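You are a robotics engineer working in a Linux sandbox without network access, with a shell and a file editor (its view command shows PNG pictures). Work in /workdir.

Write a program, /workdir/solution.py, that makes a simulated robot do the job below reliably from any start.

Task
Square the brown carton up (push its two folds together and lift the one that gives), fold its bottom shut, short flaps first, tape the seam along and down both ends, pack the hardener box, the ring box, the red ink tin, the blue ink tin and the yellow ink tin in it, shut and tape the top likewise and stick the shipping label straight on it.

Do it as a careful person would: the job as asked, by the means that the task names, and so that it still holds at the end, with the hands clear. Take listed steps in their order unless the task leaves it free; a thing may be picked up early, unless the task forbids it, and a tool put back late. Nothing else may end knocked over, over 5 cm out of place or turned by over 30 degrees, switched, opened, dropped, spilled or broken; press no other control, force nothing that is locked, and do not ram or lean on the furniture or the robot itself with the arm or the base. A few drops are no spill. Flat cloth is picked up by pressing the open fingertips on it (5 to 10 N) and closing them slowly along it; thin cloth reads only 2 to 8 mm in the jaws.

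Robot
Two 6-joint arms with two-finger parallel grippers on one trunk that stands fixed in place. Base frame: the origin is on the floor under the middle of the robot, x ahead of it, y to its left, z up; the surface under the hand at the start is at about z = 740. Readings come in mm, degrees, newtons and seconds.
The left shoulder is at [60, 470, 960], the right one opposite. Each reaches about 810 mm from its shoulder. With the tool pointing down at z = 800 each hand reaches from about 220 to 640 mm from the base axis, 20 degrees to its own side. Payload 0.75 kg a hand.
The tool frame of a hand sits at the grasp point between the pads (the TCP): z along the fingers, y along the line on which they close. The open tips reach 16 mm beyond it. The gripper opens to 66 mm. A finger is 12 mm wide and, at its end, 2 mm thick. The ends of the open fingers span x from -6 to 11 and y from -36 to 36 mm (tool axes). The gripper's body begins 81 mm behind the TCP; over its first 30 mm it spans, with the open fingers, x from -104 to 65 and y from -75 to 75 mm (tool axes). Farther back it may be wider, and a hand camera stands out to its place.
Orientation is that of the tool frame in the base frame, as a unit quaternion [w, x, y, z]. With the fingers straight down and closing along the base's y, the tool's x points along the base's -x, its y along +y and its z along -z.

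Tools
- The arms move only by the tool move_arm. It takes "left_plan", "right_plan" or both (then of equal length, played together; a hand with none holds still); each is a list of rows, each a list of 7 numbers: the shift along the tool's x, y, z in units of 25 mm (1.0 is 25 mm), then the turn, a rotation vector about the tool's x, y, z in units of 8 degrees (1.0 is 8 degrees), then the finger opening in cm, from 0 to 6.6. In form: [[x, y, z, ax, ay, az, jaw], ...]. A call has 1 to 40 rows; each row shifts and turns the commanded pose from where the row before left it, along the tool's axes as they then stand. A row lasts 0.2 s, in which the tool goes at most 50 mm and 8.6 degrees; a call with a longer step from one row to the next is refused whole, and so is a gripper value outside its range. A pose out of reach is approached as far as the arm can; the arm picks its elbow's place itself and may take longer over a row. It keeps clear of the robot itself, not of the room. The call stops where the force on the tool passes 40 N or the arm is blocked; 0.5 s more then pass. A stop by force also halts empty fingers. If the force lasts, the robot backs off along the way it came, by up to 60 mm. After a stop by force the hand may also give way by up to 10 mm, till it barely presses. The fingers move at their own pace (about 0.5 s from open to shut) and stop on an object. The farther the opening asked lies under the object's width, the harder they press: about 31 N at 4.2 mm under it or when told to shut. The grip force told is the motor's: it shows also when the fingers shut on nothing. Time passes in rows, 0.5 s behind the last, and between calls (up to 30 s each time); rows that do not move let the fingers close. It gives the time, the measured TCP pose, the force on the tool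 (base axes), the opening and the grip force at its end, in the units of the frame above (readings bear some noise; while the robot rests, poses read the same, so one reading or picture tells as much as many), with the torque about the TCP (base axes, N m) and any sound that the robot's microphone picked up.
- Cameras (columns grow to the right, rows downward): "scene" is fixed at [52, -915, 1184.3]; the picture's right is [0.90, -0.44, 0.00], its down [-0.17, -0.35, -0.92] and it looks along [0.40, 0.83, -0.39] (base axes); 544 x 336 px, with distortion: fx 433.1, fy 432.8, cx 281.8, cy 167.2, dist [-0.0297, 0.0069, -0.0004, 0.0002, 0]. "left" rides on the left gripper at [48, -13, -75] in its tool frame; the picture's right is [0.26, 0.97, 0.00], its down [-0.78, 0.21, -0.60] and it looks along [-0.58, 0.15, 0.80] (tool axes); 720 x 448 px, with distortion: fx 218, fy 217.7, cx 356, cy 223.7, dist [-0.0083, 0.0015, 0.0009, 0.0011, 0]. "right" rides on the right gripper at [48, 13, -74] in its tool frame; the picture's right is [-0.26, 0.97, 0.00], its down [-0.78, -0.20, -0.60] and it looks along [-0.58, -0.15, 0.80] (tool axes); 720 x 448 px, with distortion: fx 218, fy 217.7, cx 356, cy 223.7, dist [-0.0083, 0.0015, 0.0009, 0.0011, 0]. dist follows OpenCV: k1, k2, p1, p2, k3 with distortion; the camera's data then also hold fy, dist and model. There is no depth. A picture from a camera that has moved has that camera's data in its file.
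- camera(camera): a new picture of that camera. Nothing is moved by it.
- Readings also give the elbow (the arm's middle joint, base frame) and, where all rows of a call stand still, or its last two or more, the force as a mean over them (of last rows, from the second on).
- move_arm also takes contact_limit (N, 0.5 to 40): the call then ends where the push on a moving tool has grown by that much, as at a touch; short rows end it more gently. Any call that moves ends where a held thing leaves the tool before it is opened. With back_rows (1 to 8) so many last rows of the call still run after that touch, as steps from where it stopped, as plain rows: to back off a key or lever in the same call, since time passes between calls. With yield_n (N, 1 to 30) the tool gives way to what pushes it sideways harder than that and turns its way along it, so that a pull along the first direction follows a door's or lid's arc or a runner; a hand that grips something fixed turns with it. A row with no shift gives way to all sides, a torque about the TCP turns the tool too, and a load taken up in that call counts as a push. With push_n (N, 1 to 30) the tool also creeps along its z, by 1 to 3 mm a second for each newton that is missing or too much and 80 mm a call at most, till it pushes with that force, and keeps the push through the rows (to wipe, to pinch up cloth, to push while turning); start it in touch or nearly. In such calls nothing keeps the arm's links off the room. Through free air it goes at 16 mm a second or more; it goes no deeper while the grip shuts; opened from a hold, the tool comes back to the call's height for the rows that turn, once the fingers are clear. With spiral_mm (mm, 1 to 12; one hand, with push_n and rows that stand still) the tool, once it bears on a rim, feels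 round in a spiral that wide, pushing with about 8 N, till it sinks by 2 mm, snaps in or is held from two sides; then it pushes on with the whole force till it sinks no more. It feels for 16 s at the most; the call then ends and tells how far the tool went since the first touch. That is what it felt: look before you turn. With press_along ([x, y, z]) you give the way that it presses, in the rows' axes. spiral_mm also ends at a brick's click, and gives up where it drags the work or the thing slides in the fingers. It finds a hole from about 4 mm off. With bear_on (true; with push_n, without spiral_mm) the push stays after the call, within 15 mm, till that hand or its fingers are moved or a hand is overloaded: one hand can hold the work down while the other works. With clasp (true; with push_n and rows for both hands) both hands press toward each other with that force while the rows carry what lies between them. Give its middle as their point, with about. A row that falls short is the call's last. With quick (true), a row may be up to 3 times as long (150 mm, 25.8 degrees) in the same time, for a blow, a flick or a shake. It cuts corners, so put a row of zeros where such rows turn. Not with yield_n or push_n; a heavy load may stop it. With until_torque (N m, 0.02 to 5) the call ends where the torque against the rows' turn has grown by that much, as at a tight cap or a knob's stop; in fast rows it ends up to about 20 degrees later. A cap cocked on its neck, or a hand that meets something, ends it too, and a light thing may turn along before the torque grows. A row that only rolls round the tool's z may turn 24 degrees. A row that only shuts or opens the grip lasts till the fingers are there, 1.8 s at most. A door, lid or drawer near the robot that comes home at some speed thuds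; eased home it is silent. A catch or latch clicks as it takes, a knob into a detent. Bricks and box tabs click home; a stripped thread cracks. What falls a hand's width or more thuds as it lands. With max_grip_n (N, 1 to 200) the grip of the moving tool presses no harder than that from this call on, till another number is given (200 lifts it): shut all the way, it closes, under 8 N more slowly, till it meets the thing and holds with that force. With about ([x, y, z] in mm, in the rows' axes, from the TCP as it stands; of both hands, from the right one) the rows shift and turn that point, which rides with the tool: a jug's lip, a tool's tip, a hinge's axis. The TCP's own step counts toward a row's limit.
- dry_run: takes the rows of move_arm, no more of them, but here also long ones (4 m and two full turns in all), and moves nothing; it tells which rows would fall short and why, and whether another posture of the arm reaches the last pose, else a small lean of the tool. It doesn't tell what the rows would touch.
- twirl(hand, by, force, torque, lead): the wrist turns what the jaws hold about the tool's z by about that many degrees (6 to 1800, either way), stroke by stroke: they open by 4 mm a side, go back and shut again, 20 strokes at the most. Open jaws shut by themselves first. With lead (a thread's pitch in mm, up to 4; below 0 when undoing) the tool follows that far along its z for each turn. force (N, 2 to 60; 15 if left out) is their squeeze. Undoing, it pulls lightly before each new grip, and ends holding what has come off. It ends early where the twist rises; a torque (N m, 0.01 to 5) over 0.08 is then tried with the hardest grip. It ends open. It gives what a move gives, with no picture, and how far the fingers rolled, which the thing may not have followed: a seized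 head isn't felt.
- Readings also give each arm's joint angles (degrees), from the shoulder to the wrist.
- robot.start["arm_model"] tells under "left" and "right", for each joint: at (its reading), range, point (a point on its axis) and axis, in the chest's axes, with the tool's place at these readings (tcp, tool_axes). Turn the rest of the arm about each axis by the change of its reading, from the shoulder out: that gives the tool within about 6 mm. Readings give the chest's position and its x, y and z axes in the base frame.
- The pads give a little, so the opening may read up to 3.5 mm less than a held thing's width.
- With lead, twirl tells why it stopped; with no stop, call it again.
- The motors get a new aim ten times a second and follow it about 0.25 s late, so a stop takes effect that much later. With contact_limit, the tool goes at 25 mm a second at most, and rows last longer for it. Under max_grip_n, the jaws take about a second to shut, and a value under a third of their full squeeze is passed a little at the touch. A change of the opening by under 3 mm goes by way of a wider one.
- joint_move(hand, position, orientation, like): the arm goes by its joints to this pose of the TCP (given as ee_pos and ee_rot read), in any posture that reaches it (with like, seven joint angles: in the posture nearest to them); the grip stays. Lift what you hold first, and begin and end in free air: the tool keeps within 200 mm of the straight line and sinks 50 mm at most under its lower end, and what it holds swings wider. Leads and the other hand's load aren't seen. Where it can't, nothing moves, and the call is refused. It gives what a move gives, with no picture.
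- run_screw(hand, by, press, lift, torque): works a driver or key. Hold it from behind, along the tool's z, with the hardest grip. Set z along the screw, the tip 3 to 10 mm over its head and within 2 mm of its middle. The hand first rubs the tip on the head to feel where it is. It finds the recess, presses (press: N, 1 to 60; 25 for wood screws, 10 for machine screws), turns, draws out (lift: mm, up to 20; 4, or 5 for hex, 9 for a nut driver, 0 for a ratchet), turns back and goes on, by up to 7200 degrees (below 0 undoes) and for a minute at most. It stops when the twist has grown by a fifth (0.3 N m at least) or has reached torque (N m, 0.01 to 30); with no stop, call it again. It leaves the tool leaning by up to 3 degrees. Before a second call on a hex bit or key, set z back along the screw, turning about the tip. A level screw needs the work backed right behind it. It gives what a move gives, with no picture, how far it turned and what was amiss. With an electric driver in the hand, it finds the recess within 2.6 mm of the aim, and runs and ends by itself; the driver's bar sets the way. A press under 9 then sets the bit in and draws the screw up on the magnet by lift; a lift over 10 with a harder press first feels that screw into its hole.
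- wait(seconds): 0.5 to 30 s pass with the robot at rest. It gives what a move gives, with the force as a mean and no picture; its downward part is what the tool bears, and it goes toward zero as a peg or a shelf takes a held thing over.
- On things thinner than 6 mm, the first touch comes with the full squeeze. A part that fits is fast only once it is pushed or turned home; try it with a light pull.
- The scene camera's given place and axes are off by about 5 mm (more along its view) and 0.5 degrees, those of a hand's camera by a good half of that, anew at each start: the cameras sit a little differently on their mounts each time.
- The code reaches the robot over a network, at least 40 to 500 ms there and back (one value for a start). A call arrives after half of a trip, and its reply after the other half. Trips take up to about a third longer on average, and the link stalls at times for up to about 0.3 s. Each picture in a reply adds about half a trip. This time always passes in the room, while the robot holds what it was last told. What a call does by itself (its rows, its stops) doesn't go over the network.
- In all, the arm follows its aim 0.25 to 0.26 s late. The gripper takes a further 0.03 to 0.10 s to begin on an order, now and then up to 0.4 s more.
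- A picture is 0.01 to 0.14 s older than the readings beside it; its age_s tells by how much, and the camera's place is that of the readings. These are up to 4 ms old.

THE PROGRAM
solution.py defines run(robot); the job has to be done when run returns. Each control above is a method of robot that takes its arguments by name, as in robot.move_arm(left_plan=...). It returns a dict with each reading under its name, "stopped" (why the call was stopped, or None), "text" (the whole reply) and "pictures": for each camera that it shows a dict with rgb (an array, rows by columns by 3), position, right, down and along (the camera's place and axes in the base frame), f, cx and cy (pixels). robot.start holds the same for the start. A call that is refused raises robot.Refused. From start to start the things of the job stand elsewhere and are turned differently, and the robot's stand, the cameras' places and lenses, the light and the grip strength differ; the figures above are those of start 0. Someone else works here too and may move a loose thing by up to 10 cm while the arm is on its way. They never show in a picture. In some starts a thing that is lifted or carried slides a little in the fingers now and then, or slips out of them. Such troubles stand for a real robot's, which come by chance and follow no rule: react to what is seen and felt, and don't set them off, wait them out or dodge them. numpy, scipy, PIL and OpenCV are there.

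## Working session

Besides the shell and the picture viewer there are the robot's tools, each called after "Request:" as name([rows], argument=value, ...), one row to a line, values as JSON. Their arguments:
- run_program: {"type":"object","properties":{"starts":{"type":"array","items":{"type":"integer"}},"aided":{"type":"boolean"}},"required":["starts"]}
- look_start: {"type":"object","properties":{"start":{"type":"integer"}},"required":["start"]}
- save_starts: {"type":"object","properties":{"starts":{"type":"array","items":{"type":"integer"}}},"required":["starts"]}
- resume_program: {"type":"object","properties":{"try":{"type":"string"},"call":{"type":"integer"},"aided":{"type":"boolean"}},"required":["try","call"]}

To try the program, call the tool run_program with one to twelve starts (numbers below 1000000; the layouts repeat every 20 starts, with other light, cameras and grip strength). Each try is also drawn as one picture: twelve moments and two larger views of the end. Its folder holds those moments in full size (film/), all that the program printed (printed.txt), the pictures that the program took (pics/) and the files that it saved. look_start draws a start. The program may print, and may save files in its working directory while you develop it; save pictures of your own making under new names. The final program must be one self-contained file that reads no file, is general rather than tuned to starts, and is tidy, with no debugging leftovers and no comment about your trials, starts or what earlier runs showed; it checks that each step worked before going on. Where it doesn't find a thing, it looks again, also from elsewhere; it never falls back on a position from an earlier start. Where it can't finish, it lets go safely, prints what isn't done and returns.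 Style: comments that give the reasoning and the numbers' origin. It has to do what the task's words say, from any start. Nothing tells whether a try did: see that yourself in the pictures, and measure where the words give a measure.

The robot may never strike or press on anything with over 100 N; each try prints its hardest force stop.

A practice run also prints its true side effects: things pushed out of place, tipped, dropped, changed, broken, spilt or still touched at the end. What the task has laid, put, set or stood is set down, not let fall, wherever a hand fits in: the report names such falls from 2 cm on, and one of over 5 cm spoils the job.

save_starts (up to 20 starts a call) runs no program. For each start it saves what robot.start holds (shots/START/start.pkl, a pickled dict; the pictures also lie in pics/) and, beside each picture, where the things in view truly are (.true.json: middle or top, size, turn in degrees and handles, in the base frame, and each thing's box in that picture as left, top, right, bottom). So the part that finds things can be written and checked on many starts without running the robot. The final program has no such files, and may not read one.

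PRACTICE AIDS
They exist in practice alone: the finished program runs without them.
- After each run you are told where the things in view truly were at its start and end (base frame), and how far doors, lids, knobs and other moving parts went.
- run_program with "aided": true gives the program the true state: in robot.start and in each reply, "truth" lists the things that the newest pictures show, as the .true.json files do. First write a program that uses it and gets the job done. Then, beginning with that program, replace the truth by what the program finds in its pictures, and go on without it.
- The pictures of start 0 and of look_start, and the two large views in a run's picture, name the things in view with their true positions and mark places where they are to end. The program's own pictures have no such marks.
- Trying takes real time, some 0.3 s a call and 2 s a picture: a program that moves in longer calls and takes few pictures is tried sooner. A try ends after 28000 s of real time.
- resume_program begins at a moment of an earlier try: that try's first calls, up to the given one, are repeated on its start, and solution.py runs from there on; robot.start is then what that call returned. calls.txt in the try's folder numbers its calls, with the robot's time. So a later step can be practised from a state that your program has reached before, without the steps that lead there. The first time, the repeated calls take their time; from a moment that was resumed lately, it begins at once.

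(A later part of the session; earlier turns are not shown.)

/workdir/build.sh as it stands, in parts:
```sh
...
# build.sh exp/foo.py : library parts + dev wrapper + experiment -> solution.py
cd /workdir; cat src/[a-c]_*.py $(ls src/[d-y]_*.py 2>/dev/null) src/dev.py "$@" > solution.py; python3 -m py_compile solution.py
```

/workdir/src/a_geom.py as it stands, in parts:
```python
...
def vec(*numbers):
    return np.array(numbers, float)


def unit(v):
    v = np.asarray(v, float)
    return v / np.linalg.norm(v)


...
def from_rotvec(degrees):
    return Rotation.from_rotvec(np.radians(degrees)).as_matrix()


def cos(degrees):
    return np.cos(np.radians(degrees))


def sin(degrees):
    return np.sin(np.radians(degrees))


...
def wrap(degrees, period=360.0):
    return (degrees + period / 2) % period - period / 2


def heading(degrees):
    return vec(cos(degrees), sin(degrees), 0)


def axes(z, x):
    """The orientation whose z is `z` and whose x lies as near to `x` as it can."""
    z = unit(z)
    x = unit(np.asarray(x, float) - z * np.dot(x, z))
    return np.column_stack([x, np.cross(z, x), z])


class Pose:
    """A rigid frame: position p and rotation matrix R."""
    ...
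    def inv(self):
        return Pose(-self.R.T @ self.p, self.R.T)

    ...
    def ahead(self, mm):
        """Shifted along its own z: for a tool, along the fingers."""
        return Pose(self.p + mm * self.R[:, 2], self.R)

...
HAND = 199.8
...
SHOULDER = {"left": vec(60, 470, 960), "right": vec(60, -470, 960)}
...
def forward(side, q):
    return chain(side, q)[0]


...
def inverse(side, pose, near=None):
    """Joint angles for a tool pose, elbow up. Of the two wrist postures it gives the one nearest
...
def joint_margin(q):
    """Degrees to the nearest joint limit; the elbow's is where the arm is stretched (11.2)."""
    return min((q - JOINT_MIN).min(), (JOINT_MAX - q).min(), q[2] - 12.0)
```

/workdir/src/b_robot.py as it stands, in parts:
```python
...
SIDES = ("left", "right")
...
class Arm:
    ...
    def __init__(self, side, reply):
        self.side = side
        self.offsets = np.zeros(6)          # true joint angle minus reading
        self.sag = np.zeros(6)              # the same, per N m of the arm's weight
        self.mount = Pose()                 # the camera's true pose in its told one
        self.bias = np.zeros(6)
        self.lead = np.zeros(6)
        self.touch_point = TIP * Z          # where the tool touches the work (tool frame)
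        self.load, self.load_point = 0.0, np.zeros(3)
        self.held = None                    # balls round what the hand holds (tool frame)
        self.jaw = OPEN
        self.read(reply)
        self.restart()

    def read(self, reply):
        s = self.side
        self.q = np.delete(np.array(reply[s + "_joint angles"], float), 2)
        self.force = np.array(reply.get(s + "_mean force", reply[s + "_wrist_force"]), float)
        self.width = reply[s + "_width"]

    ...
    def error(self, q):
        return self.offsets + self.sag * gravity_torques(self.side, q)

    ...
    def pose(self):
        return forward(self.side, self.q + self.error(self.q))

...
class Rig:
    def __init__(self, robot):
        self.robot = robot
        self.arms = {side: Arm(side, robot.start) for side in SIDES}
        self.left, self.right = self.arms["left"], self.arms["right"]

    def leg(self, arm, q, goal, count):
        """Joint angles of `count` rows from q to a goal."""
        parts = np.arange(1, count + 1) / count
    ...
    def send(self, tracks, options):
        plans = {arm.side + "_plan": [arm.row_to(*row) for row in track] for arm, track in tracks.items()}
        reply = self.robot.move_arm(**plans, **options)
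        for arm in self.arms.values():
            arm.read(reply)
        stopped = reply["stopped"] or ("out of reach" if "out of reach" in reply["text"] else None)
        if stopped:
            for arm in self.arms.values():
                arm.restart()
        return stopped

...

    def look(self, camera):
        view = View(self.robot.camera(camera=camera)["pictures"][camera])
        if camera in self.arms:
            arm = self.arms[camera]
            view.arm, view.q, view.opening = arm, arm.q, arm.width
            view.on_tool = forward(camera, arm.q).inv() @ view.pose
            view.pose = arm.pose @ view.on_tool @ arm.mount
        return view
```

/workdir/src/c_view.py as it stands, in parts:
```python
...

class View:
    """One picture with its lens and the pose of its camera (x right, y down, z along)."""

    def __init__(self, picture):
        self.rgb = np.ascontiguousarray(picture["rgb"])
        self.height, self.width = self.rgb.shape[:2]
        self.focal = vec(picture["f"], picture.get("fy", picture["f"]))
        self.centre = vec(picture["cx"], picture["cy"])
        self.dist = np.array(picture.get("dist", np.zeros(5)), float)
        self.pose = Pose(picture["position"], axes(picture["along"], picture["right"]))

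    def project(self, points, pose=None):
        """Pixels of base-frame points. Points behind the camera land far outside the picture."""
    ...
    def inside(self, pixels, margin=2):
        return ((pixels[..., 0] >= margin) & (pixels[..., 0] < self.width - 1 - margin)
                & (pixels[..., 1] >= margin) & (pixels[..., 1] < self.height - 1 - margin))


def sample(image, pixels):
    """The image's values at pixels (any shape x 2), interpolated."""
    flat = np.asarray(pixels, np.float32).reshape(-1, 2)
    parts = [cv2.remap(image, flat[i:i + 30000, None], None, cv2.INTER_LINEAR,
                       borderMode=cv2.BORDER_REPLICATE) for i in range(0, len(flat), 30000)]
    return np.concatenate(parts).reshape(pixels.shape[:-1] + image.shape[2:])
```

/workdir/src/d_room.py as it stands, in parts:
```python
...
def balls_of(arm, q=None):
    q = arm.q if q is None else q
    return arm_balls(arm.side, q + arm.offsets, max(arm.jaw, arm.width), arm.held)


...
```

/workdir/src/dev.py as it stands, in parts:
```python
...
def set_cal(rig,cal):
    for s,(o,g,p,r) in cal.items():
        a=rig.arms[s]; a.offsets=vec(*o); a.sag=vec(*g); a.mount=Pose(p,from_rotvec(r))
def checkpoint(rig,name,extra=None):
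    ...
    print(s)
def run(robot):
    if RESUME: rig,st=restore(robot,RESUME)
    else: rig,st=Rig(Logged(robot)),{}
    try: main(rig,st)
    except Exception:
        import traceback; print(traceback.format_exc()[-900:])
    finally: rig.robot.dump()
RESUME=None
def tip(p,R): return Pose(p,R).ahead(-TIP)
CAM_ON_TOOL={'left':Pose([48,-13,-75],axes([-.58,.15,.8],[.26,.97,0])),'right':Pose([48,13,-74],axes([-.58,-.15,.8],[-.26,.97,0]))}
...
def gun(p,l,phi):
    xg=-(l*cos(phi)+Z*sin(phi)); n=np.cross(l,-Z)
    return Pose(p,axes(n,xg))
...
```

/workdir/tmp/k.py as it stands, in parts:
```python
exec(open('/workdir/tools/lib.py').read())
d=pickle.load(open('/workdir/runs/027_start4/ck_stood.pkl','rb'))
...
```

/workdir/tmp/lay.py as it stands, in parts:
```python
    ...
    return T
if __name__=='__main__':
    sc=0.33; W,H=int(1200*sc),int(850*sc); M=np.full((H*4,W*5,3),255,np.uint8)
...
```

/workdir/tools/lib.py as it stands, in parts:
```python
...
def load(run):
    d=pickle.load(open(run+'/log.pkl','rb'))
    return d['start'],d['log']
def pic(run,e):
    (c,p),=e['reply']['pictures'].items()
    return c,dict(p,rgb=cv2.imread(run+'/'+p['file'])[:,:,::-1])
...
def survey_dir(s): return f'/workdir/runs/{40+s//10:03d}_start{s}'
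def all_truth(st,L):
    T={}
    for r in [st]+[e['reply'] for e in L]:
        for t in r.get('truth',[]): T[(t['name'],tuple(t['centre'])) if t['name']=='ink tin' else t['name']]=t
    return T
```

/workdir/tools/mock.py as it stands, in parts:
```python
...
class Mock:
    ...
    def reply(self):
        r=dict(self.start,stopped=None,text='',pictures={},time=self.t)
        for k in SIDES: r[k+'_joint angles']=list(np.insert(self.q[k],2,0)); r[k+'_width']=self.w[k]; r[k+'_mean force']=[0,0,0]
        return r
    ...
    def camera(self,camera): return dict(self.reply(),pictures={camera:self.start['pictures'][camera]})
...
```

View /workdir/tmp/m.png

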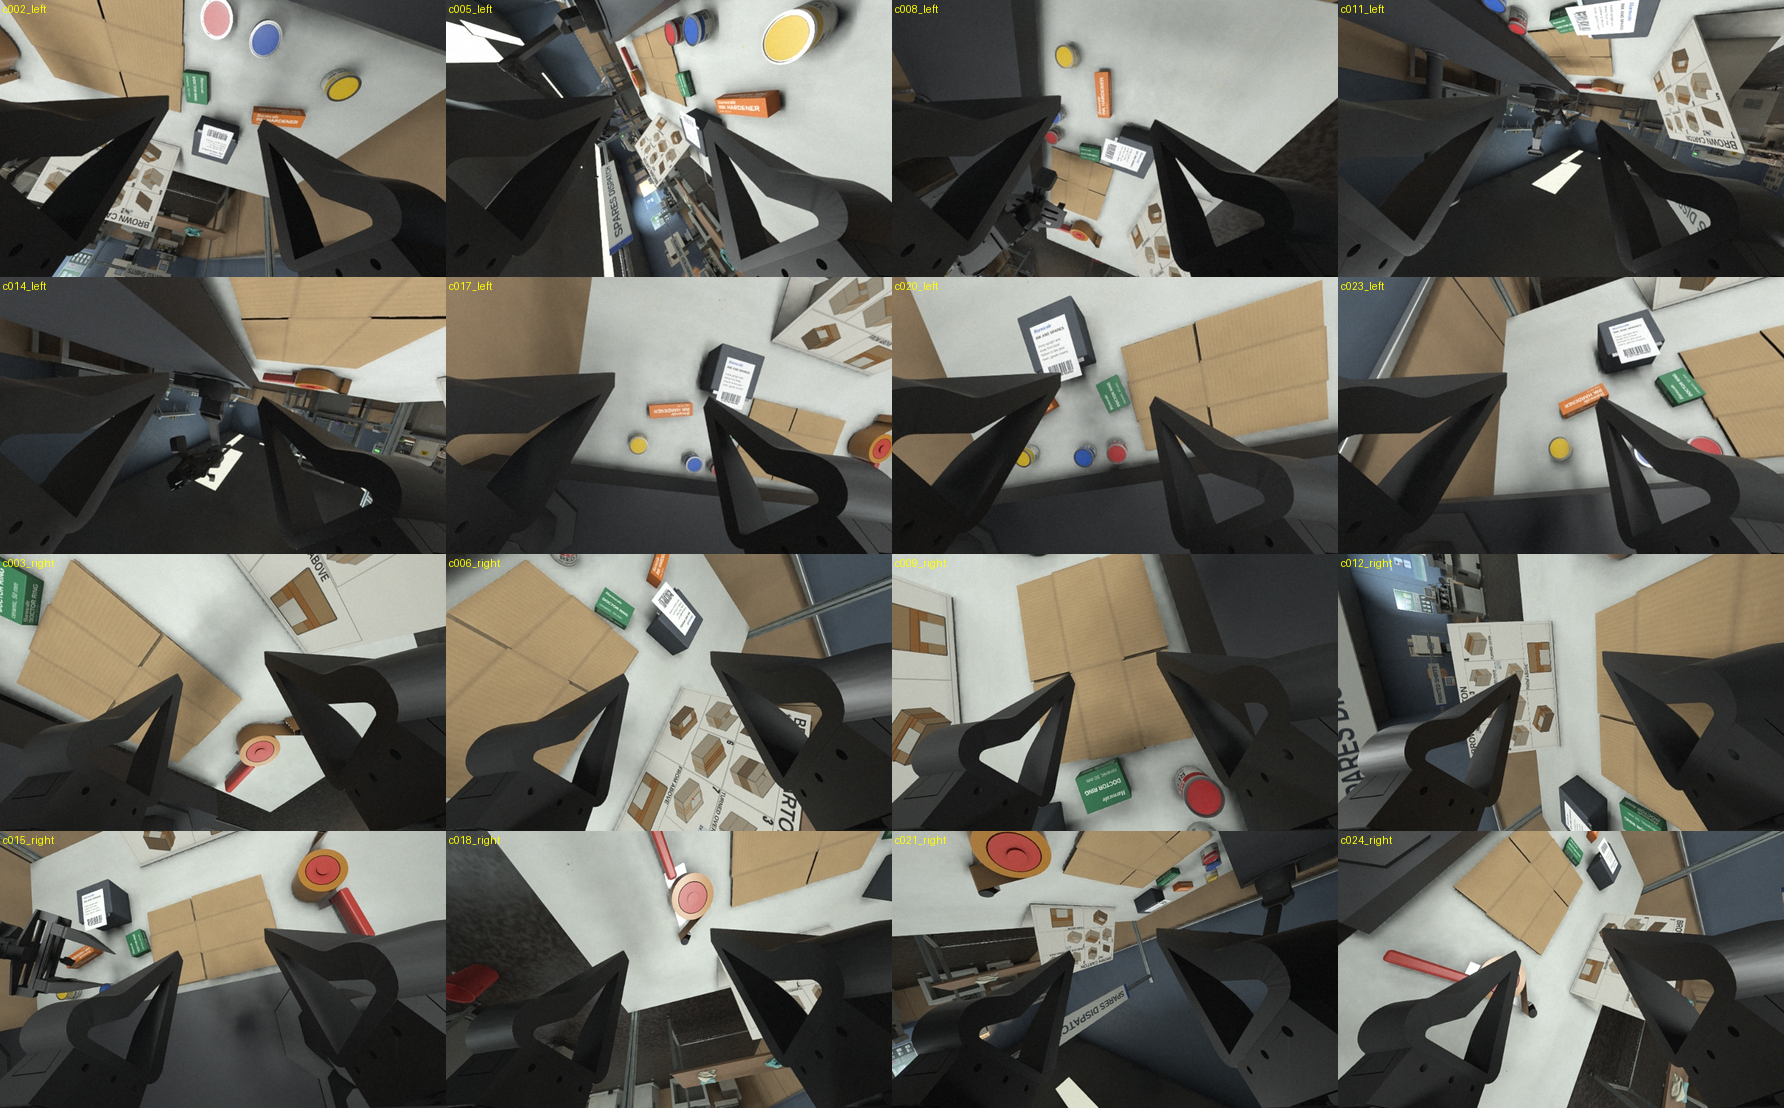

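```bash
cd /workdir; python3 - <<'E'
p='src/c_view.py'; s=open(p).read()
s=s.replace('''        self.pose = Pose(picture["position"], axes(picture["along"], picture["right"]))
''','''        self.told = Pose(picture["position"], axes(picture["along"], picture["right"]))
        self.rig, self.camera = rig, camera
        self.arm = rig.arms.get(camera)
        if self.arm:
            self.q = self.arm.q
            self.on_tool = forward(camera, self.q).inv() @ self.told
        self.place()
        self.free = self.uncovered()

    def place(self):
        """Put the camera where the calibration, as it now stands, has it."""
        if self.arm:
            self.tool = forward(self.camera, self.q + self.arm.error(self.q))
            self.pose = self.tool @ self.on_tool @ self.rig.mounts[self.camera]
        else:
            self.pose = self.told @ self.rig.mounts[self.camera]

    def uncovered(self):
        """1 where no part of the robot is in the way."""
        free = np.ones((self.height, self.width), np.float32)
        for arm in self.rig.arms.values():
            if arm is self.arm:
                free[int(RAIL_ROW * self.height):] = 0
                for side in (-1, 1):
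                    self.fill(free, self.tool @ [(x, side * (arm.width / 2 + y), z) for z, half, thick in FINGER
                                                 for x in (-half, half) for y in (-1, thick)], 0)
                continue
            for ball in balls_of(arm):
                if (ball[:3] - self.pose.p) @ self.pose.R[:, 2] > 2 * ball[3]:
                    self.fill(free, ball[:3] + (ball[3] + 8) * SPHERE, 0)
        return free

    def fill(self, image, points, value, scale=1.0):
        """Paint the outline of a convex body into an image of `scale` times the picture's size."""
        pixels = self.project(points)
        pixels = (pixels[pixels[:, 0] > -9e3] + 0.5) * scale - 0.5
        if len(pixels) > 2:
            cv2.fillConvexPoly(image, cv2.convexHull(np.int32(np.round(pixels * 16))), value, shift=4)
''').replace("def __init__(self, picture):","def __init__(self, rig, camera, picture):")
s=s.replace('''class View:''','''# A finger as its hand's camera sees it: z, half width and thickness of some sections. The rail
# that carries the fingers covers the picture from this part of its height on.
FINGER = [(17, 8, 3), (-10, 16, 13), (-28, 22, 22), (-40, 26, 29), (-52, 28, 32), (-76, 20, 34)]
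RAIL_ROW = 0.9
SPHERE = np.array([unit((x, y, z)) for x in (-1, 0, 1) for y in (-1, 0, 1) for z in (-1, 0, 1) if x or y or z])


class View:''')
open(p,'w').write(s)
p='src/b_robot.py'; s=open(p).read()
a=s.index("    def look(self, camera):")
s=s[:a]+'''    def look(self, camera):
        return View(self, camera, self.robot.camera(camera=camera)["pictures"][camera])
'''
s=s.replace("        self.mount = Pose()                 # the camera's true pose in its told one\n","")
s=s.replace('''        self.left, self.right = self.arms["left"], self.arms["right"]
''','''        self.left, self.right = self.arms["left"], self.arms["right"]
        self.mounts = {camera: Pose() for camera in (*SIDES, "scene")}      # true pose in the told one
        self.heard = ""
''')
s=s.replace('''            arm.read(reply)
        stopped =''','''            arm.read(reply)
        self.heard += str(reply.get("heard", ""))
        stopped =''')
open(p,'w').write(s)
p='src/dev.py'; s=open(p).read()
s=s.replace("a.mount=Pose(p,from_rotvec(r))","rig.mounts[s]=Pose(p,from_rotvec(r))")
open(p,'w').write(s)
E
cat >> tools/lib.py <<'E'
class _Still:
    def __init__(self,st): self.start=st
def views_of(run,rig=None,want=None):
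    st,L=load(run); rig=rig or Rig(_Still(st)); out=[]
    for a in rig.arms.values(): a.read(st)
    for e in L:
        if e['call']=='camera':
            if want is None or e['n'] in want:
                c,p=pic(run,e); v=View(rig,c,p); v.n=e['n']; v.truth=e['reply'].get('truth'); out.append(v)
        elif 'left_joint angles' in e['reply']:
            for a in rig.arms.values(): a.read(e['reply']); a.jaw=a.width
    return rig,out,all_truth(st,L)
def grid(ims,cols):
    h=max(i.shape[0] for i in ims); w=max(i.shape[1] for i in ims); M=np.zeros((h*-(-len(ims)//cols),w*cols,3),np.uint8)
    for k,i in enumerate(ims): M[k//cols*h:k//cols*h+i.shape[0],k%cols*w:k%cols*w+i.shape[1]]=i if i.ndim==3 else i[...,None]
    return M
def show(ims,cols,sc=1,name='/workdir/tmp/m.png'):
    cv2.imwrite(name,cv2.resize(grid(ims,cols),None,fx=sc,fy=sc,interpolation=cv2.INTER_AREA)[:,:,::-1])
E
cat > tmp/ortho.py <<'E'
exec(open('/workdir/tools/lib.py').read())
import warnings; warnings.simplefilter('ignore')
ims=[]; S=4.0
ys,xs=np.meshgrid(np.arange(650,-900,-S),np.arange(950,100,-S)); P=np.stack([xs,ys,xs*0+745],-1)
for s in range(20):
    rig,V,T=views_of(survey_dir(s)); A=[]
    for v in V:
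        u=v.project(P); d=v.pose.p-P; ok=v.inside(u)&(sample(v.free,u)>0.99)&(d[...,2]/np.linalg.norm(d,axis=-1)>0.4)
        t=(833-745)/d[...,2]; ok&=P[...,0]+t*d[...,0]>175
        A.append(np.where(ok[...,None],sample(v.rgb,u),np.nan))
    im=np.nan_to_num(np.nanmedian(A,0)).astype(np.uint8).copy()
    for x in range(200,900,100): cv2.line(im,(0,int((950-x)/S)),(8,int((950-x)/S)),(255,255,0))
    for x in range(200,900,100):
        for y in range(-800,700,100): cv2.circle(im,(int((650-y)/S),int((950-x)/S)),1,(255,0,255) if y==0 or x==400 else (0,160,255),-1)
    cv2.putText(im,str(s),(5,20),0,.7,(255,255,0),2); ims.append(im)
show(ims,4,1.25)
E
time python3 tmp/ortho.py
```

```text
real	0m11.699s
user	0m11.014s
sys	0m0.718s
```

View /workdir/tmp/m.png

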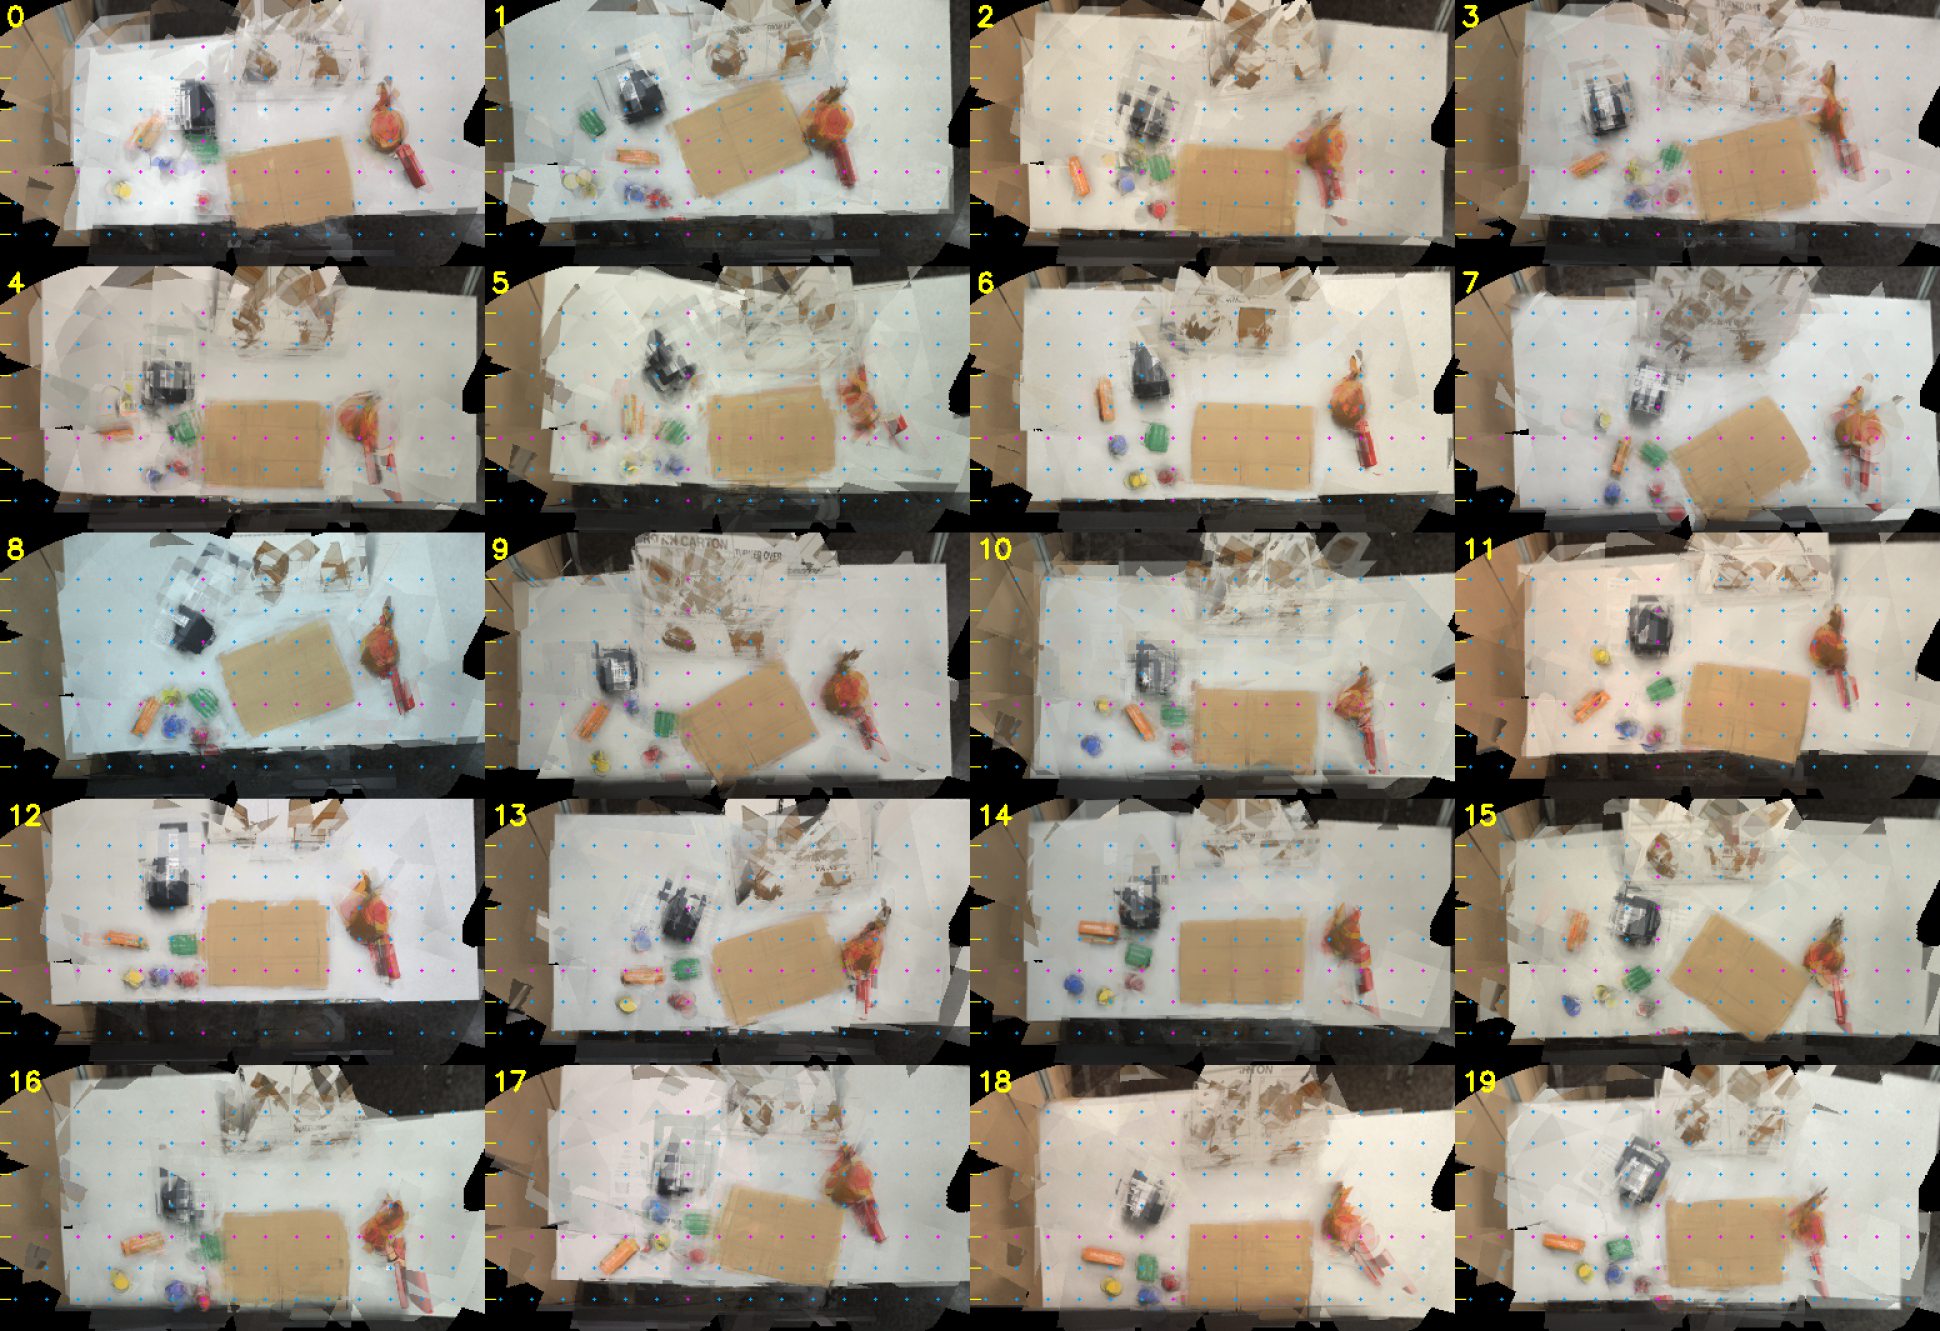

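```bash
cd /workdir
cat > tmp/tsearch.py <<'E'
exec(open('/workdir/tools/lib.py').read())
d=open('/workdir/src/dev.py').read(); exec(d[d.index('def tip('):].replace('def run(','def _run('))
tau=58; grasp=Pose([-208.7,33.5,-13.5],axes(-Z*cos(tau)+X*sin(tau),X))
def track(c,az,top,p0,p1):
    l=heading(az); C=vec(*c,top); G=lambda s,z,phi: gun(C+l*s+Z*z,l,phi)@grasp
    return [G(-150,-55,p0),G(-126,-55,p0),G(-126,20,p0),G(-100,20,p0),G(-20,12,min(p0,80)),G(50,12,(p0+p1)/2),G(110,12,p1),G(126,-5,p1),G(126,-55,p1),G(145,-75,p1+10),G(150,-70,p1+35)]
def margin(T):
    best=-99
    q=inverse('right',T[0])
    for q in (q,np.r_[q[:3],wrap(q[3]+180),-q[4],wrap(q[5]+180)]):
        m=99
        for P in T:
            q=q+wrap(inverse('right',P,q)-q); w=np.linalg.norm(P.ahead(-HAND).p-SHOULDER['right'])
            m=min(m,joint_margin(q),abs(q[4]),600-w)
        best=max(best,m)
    return best
if __name__=='__main__':
  for top in (923,844):
    for az in (100,110,120,130,140,150,160):
        print('top',top,'az',az,' y=0,-50..-300')
        for x in (300,350,400,450):
            print('   x',x,' '.join('%4.0f'%max(margin(track((x,y),az,top,p0,40)) for p0 in (88,95,105)) for y in range(0,-301,-50)))
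E
python3 tmp/tsearch.py | paste - - - - - | sed 's/ y=0,-50..-300//; s/\t  */ |/g'
```

```text
top 923 az 100  |x 300  -99  -99  -99  -99  -86  -39    3 |x 350  -99  -99  -99  -99  -93  -47   -2 |x 400  -99  -99  -99  -99  -99  -59  -15 |x 450  -99  -99  -99  -99  -99  -75  -31
top 923 az 110  |x 300  -99  -99  -99  -97  -50   -3   12 |x 350  -99  -99  -99  -99  -53   -7   16 |x 400  -99  -99  -99  -99  -60  -15   19 |x 450  -99  -99  -99  -99  -71  -26   18
top 923 az 120  |x 300  -99  -99  -99  -57  -10   14   18 |x 350  -99  -99  -99  -56   -9   19   23 |x 400  -99  -99  -99  -59  -12   23   28 |x 450  -99  -99  -99  -65  -19   26   32
top 923 az 130  |x 300  -99  -99  -59  -12   18   21   23 |x 350  -99  -99  -54   -7   23   27   29 |x 400  -99  -99  -53   -7   28   32   35 |x 450  -99  -99  -56  -10   32   37   40
top 923 az 140  |x 300  -99  -55   -9   23   26   27   27 |x 350  -95  -48   -2   28   31   33   33 |x 400  -91  -44    2   34   37   39   40 |x 450  -91  -44   -8    7   19   25   28
top 923 az 150  |x 300  -46   -1   29   31   32   31   29 |x 350  -37    9   35   37   38   38   36 |x 400  -39  -16    4   21   33   41   39 |x 450  -73  -51  -32  -17   -5    3    6
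top 923 az 160  |x 300   -1   25   38   38   37   34   30 |x 350  -32   -7   15   33   42   40   37 |x 400  -64  -40  -20   -3   10   20   25 |x 450  -99  -76  -57  -41  -28  -20  -15
top 844 az 100  |x 300  -99  -99  -99  -99  -64  -16   13 |x 350  -99  -99  -99  -99  -72  -24   15 |x 400  -99  -99  -99  -99  -83  -36   10 |x 450  -99  -99  -99  -99  -98  -52   -7
top 844 az 110  |x 300  -99  -99  -99  -75  -27   14   20 |x 350  -99  -99  -99  -79  -30   17   24 |x 400  -99  -99  -99  -85  -38   10   28 |x 450  -99  -99  -99  -96  -49   -2   27
top 844 az 120  |x 300  -99  -99  -82  -34   15   22   27 |x 350  -99  -99  -81  -33   16   27   31 |x 400  -99  -99  -84  -36   12   31   36 |x 450  -99  -99  -91  -43    5   29   39
top 844 az 130  |x 300  -99  -84  -36   12   26   30   32 |x 350  -99  -80  -31   17   31   35   37 |x 400  -99  -79  -30   18   32   39   42 |x 450  -99  -82  -34   15   31   41   44
top 844 az 140  |x 300  -80  -32   15   31   34   35   36 |x 350  -73  -25   22   33   39   41   42 |x 400  -69  -21   23   34   43   44   42 |x 450  -70  -21   23   34   43   41   38
top 844 az 150  |x 300  -23   22   33   39   40   40   38 |x 350  -13   25   35   44   44   43   42 |x 400   -7   26   37   43   40   38   37 |x 450  -34  -11   10   26   38   35   34
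top 844 az 160  |x 300   26   36   44   44   44   42   34 |x 350   10   37   42   40   39   39   36 |x 400  -24    1   23   37   35   35   34 |x 450  -61  -37  -17    0   14   23   28
```

```bash
cd /workdir
cat runs/030_start4/printed.txt | cut -c1-190 | head -30; cat exp/e22.py exp/e24.py exp/e20.py; cut -c1-190 runs/034_start4/printed.txt | grep -v work
```

```text
[134] in: L err[ 1.8  2.  -3.8] F[ 3. -6.  0.] w0 R err[1.8 1.1 3. ] F[ 1. -0.  4.] w66 | C[298, -217, 871] y-71 t90 W 88/88 B 64 117 -1 -1 T 0? -0 0? 2?
[136] w50: L err[ 1.8  2.1 -4.3] F[ 3. -5.  1.] w0 R err[0.9 3.2 0.9] F[3. 3. 2.] w51 | C[297, -215, 871] y-71 t90 W 88/88 B 64 124 -1 -1 T 0? -0 0? 2?
[138] w38: L err[ 1.8  2.1 -3.3] F[ 4. -5. -1.] w0 R err[-0.4  2.7  0.7] F[3. 2. 0.] w38 | C[295, -217, 871] y-70 t90 W 88/88 B 64 131 -1 -1 T 0? -0 0? 2?
[139] stopped: stopped in row 2 (right hand): the held thing left the tool; the commanded pose is now the measured one
[140] w28: L err[0. 0. 0.] F[-3.  2. -2.] w0 R err[0. 0. 0.] F[0. 0. 2.] w31 | C[296, -217, 871] y-70 t90 W 87/87 B 64 137 -1 -1 T 0? -0 0? 2?
[142] w20: L err[ 0.2 -0.2  0.2] F[0. 0. 0.] w0 R err[-1.4  2.   1.1] F[ 5.  2. -1.] w20 | C[294, -218, 871] y-70 t90 W 87/87 B 64 150 -1 -1 T 0? -0 0? 2?
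[143] stopped: stopped in row 1 (right hand): the held thing left the tool; the commanded pose is now the measured one
[144] w14: L err[0. 0. 0.] F[-2.  2. -0.] w0 R err[0. 0. 0.] F[1. 1. 1.] w17 | C[294, -221, 872] y-69 t90 W 87/87 B 64 155 -1 -1 T 0? -0 0? 2?
[147] out: L err[-0.  -0.1  0.5] F[-1.  2.  0.] w0 R err[ 0.9 -0.6 -0.5] F[ 0. -0. -2.] w66 | C[294, -222, 871] y-69 t90 W 88/88 B 64 95 -1 -1 T 0? -0 0? 2?
CHECKPOINT creased call 148 t=192.8
[ 372.  -195.5  870.5] [ 0.4 -0.9  0. ] [ 0.9  0.4 -0. ]
(np.float64(13.730123115606546), 55, 140, 340)
(np.float64(3.9513931767772448), 45, 320, 340)
[154] ready: L err[-0.2 -0.9  1.2] F[  1. -10.   0.] w0 R err[-0.3  0.7 -3.5] F[10.  2.  0.] w0 | C[294, -222, 871] y-69 t90 W 88/88 B 64 95 -1 -1 T 0? -0? 1? 0
[  84.5   52.    38.2  -47.9   53.9 -102. ] [  18.8   53.8   28.9   44.4  118.4 -127.1]
gap 130.37070547004004
[157] to 20: L err[-24.7  -8.9   2.6] F[ -4. -12.   0.] w0 R err[ 4.4 -6.1 -1.6] F[13.  4.  1.] w0 | C[279, -221, 871] y-78 t90 W 90/90 B 64 88 6 5 T 0? -0? 1 0
gap 90.53178230660484
[160] to 45: L err[-57.1 -21.1  13.9] F[-10. -10.   3.] w0 R err[ 12.1 -11.1   2.9] F[18.  3.  3.] w0 | C[265, -224, 871] y-83 t90 W 90/90 B 64 88 7 4 T 0? -0 4 -1
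gap 67.54045224687118
[163] to 70: L err[-79.4 -28.9  17. ] F[-15.  -2.   5.] w0 R err[ 17.8 -16.6   4.5] F[22.  0.  2.] w0 | C[254, -220, 871] y-92 t90 W 92/92 B 64 88 9 2 T 0? -0 1 -2
gap 60.759724593528375
[164] stopped: stopped in row 4 (left hand): the arm was blocked (hand on something outside); the commanded pose is now the measured one
[166] to 92: L err[0. 0. 0.] F[-1.  2. -1.] w0 R err[0. 0. 0.] F[ 0. -1. -2.] w0 | C[252, -220, 871] y-93 t90 W 92/92 B 64 88 2 1 T 0? -0 2 -2
CHECKPOINT long call 167 t=222.0
[170] back: L err[-24.9  -7.5   8.6] F[-4.  7. -1.] w0 R err[ 4.1 -6.9  7.4] F[-4. -2. -0.] w0 | C[274, -211, 872] y-94 t90 W 90/90 B 64 88 7 5 T 0? -0? 1 1?
CHECKPOINT folded call 171 t=226.6

RESUME='028_start4/ck_short.pkl'
def upside(rig):
    T=rig.robot.truth; c=lambda n: vec(*T['brown carton'+n]['centre'])
    x=c(' right wall')-c(' left wall'); return Pose([*((c(' right wall')+c(' left wall'))/2)[:2],870.5],rot_z(atan2(x[1],x[0]))@rot_x(180))
def main(rig,st):
    L,R=rig.left,rig.right
    rig.move(left=L.goal.moved(Z*40+Y*70))
    W=vec(413,-298,917); o=heading(-73); v=heading(17)
    Rr=axes(-Z*cos(10)+v*sin(10),-v)
    def goal(w,z): return tip(W-o*(w/2-6)+v*10+Z*z,Rr)
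    rig.move(right=goal(66,50)); rig.grip(R,66); rig.move(right=goal(66,-30),step=10); tell(rig,'in','right')
    for w in (50,38,28,20,14):
        R.jaw=w; rig.move(right=goal(w+6,-30),step=4,max_grip_n=15); tell(rig,f'w{w}','right')
    R.jaw=66; rig.move(right=[goal(66,-25),goal(66,50)],step=10); tell(rig,'out','right scene')
    checkpoint(rig,'creased')
    B=upside(rig); L.jaw=R.jaw=0; u=B.R[:,0]; v=-B.R[:,1]; print(B.p,u,v)
    AT={}
    def goal(k,a,Rk=None,r=60):
        o=v if k=='right' else -v
        s=MIRROR[k]; along=Z*cos(a)-o*sin(a); face=o*cos(a)+Z*sin(a)
        return tip(B.p+50.5*Z+81.5*o+s*u*25+along*r+face*4,AT[k] if Rk is None else Rk)
    for k in SIDES:
        o=v if k=='right' else -v; c=[]
        for lean in (25,35,45,55):
            for az in range(0,360,20):
                for spin in range(0,360,20):
                    Rk=attitude(lean,az,spin)
                    if -Rk[:,2]@o<sin(18): continue
                    e,q=ease(rig.arms[k],[goal(k,a,Rk) for a in (-25,30,90)],ITEMS,0,touched=carton_blocks(B,bottom=(90,90)),others=None if k=='left' else arm_balls('left',inverse('left',goal('left',90)),0))
                    c.append((e,lean,az,spin))
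        print(max(c)); AT[k]=attitude(*max(c)[1:])
    rig.move(right=R.goal.moved(Z*50),max_grip_n=200)
    for k in SIDES: travel(rig,rig.arms[k],goal(k,-25),carton_blocks(B,bottom=(64,0))+ITEMS)
    rig.settle(L,R); tell(rig,'ready','scene'); print(L.q,R.q)
    a=-25
    for top in (20,45,70,92):
        print('gap',gap_between(*[arm_balls(k,inverse(k,goal(k,top)),0) for k in SIDES]))
        rig.move(**{k:[goal(k,b) for b in np.linspace(a,top,3)[1:]] for k in SIDES},step=10); tell(rig,f'to {top}','scene left'); a=top
    checkpoint(rig,'long')
    rig.move(**{k:[goal(k,60),goal(k,30).moved(Z*20)] for k in SIDES},step=10); tell(rig,f'back','scene left')
    checkpoint(rig,'folded')

RESUME='031_start4/ck_creased.pkl'
def main(rig,st):
    L,R=rig.left,rig.right
    B=upside(rig); L.jaw=R.jaw=0; u=B.R[:,0]; v=-B.R[:,1]; print(B.p,u,v)
    AT={}
    def goal(k,a,Rk=None):
        o=v if k=='right' else -v; r=66-max(a,0)/9
        s=MIRROR[k]; along=Z*cos(a)-o*sin(a); face=o*cos(a)+Z*sin(a)
        return Press(tip(B.p+50.5*Z+81.5*o+s*u*4+along*r+face*4,AT[k] if Rk is None else Rk),-face*(a>=0)*270/r)
    AT={'left':attitude(55,140,320),'right':attitude(35,300,300)}
    rig.move(right=R.goal.moved(Z*50),max_grip_n=200)
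    for k in SIDES: travel(rig,rig.arms[k],goal(k,-25),carton_blocks(B,bottom=(90,0))+ITEMS)
    rig.settle(L,R); tell(rig,'ready','scene'); print(L.q,R.q)
    rig.work(**{k:[goal(k,a) for a in (-2,10,20,32,45,60,75,89)] for k in SIDES}); tell(rig,'shut','scene left')
    checkpoint(rig,'long')
    rig.move(**{k:[goal(k,60).moved(0),goal(k,30).moved(Z*20)] for k in SIDES},step=10); tell(rig,f'back','scene left')
    checkpoint(rig,'folded')

RESUME='027_start4/ck_stood.pkl'
def main(rig,st):
    L,R=rig.left,rig.right
    L.jaw=R.jaw=0
    W={'left':vec(345,-85,917),'right':vec(403,-301,917)}; u=heading(-75); n={'left':-heading(-75-6),'right':heading(-75-6)}
    B=Pose([374,-193,870.5],rot_z(-77)@rot_x(180)); L.held=R.held=None
    def goal(k,a,r=60,lean=25):
        lean=36 if k=='left' else 20
        o=n[k]; along=Z*cos(a)-o*sin(a); face=o*cos(a)+Z*sin(a)
        return tip(W[k]+along*r+face*4,axes(-Z*cos(lean)-o*sin(lean),-heading(15)))
    [travel(rig,rig.arms[k],goal(k,-25),carton_blocks(B)+ITEMS) for k in SIDES]; rig.settle(L,R); tell(rig,'ready','scene'); print(L.q,R.q)
    a=-25
    for top in (60,90,115,140):
        rig.move(**{k:[goal(k,b) for b in np.linspace(a,top,6)[1:]] for k in SIDES},step=10); tell(rig,f'to {top}','scene left')
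        a=top-70
        rig.move(**{k:[goal(k,b) for b in np.linspace(top,a,4)[1:]] for k in SIDES},step=10); tell(rig,f'  back','scene right')
    rig.robot.wait(seconds=15); tell(rig,'later','scene right')
    checkpoint(rig,'short')
[ 372.  -140.5  870.5] [ 0.3 -0.9  0. ] [ 0.9  0.3 -0. ]
[170] ready: L err[-0.4  0.1 -2.8] F[ 0. -2. -2.] w0 R err[-0.3 -0.5 -4.5] F[ 3.  2. -1.] w0 | C[294, -166, 871] y-69 t90 W 88/88 B 94 88 -1 -1 T 0? -0? 0 1
[  83.6   41.4   57.5  -52.7   47.7 -114.6] [ 27.2  42.7  44.4  36.9  95.6 -89.7]
[189] shut: L err[ 1.2  0.9 -1.1] F[ 0. -3.  6.] w0 R err[-1.3  1.  -0.8] F[-0. -1. 11.] w0 | C[284, -165, 871] y-74 t90 W 91/91 B 94 90 90 90 T 0? -0? 6 1
CHECKPOINT long call 190 t=244.6
[193] back: L err[-0.6  0.6 -1.7] F[-1.  2. -2.] w0 R err[-1.6 -0.7  1.7] F[-6. -3. -1.] w0 | C[287, -165, 871] y-75 t90 W 91/91 B 94 88 48 49 T 0? -0? 1 1
CHECKPOINT folded call 194 t=247.9
```

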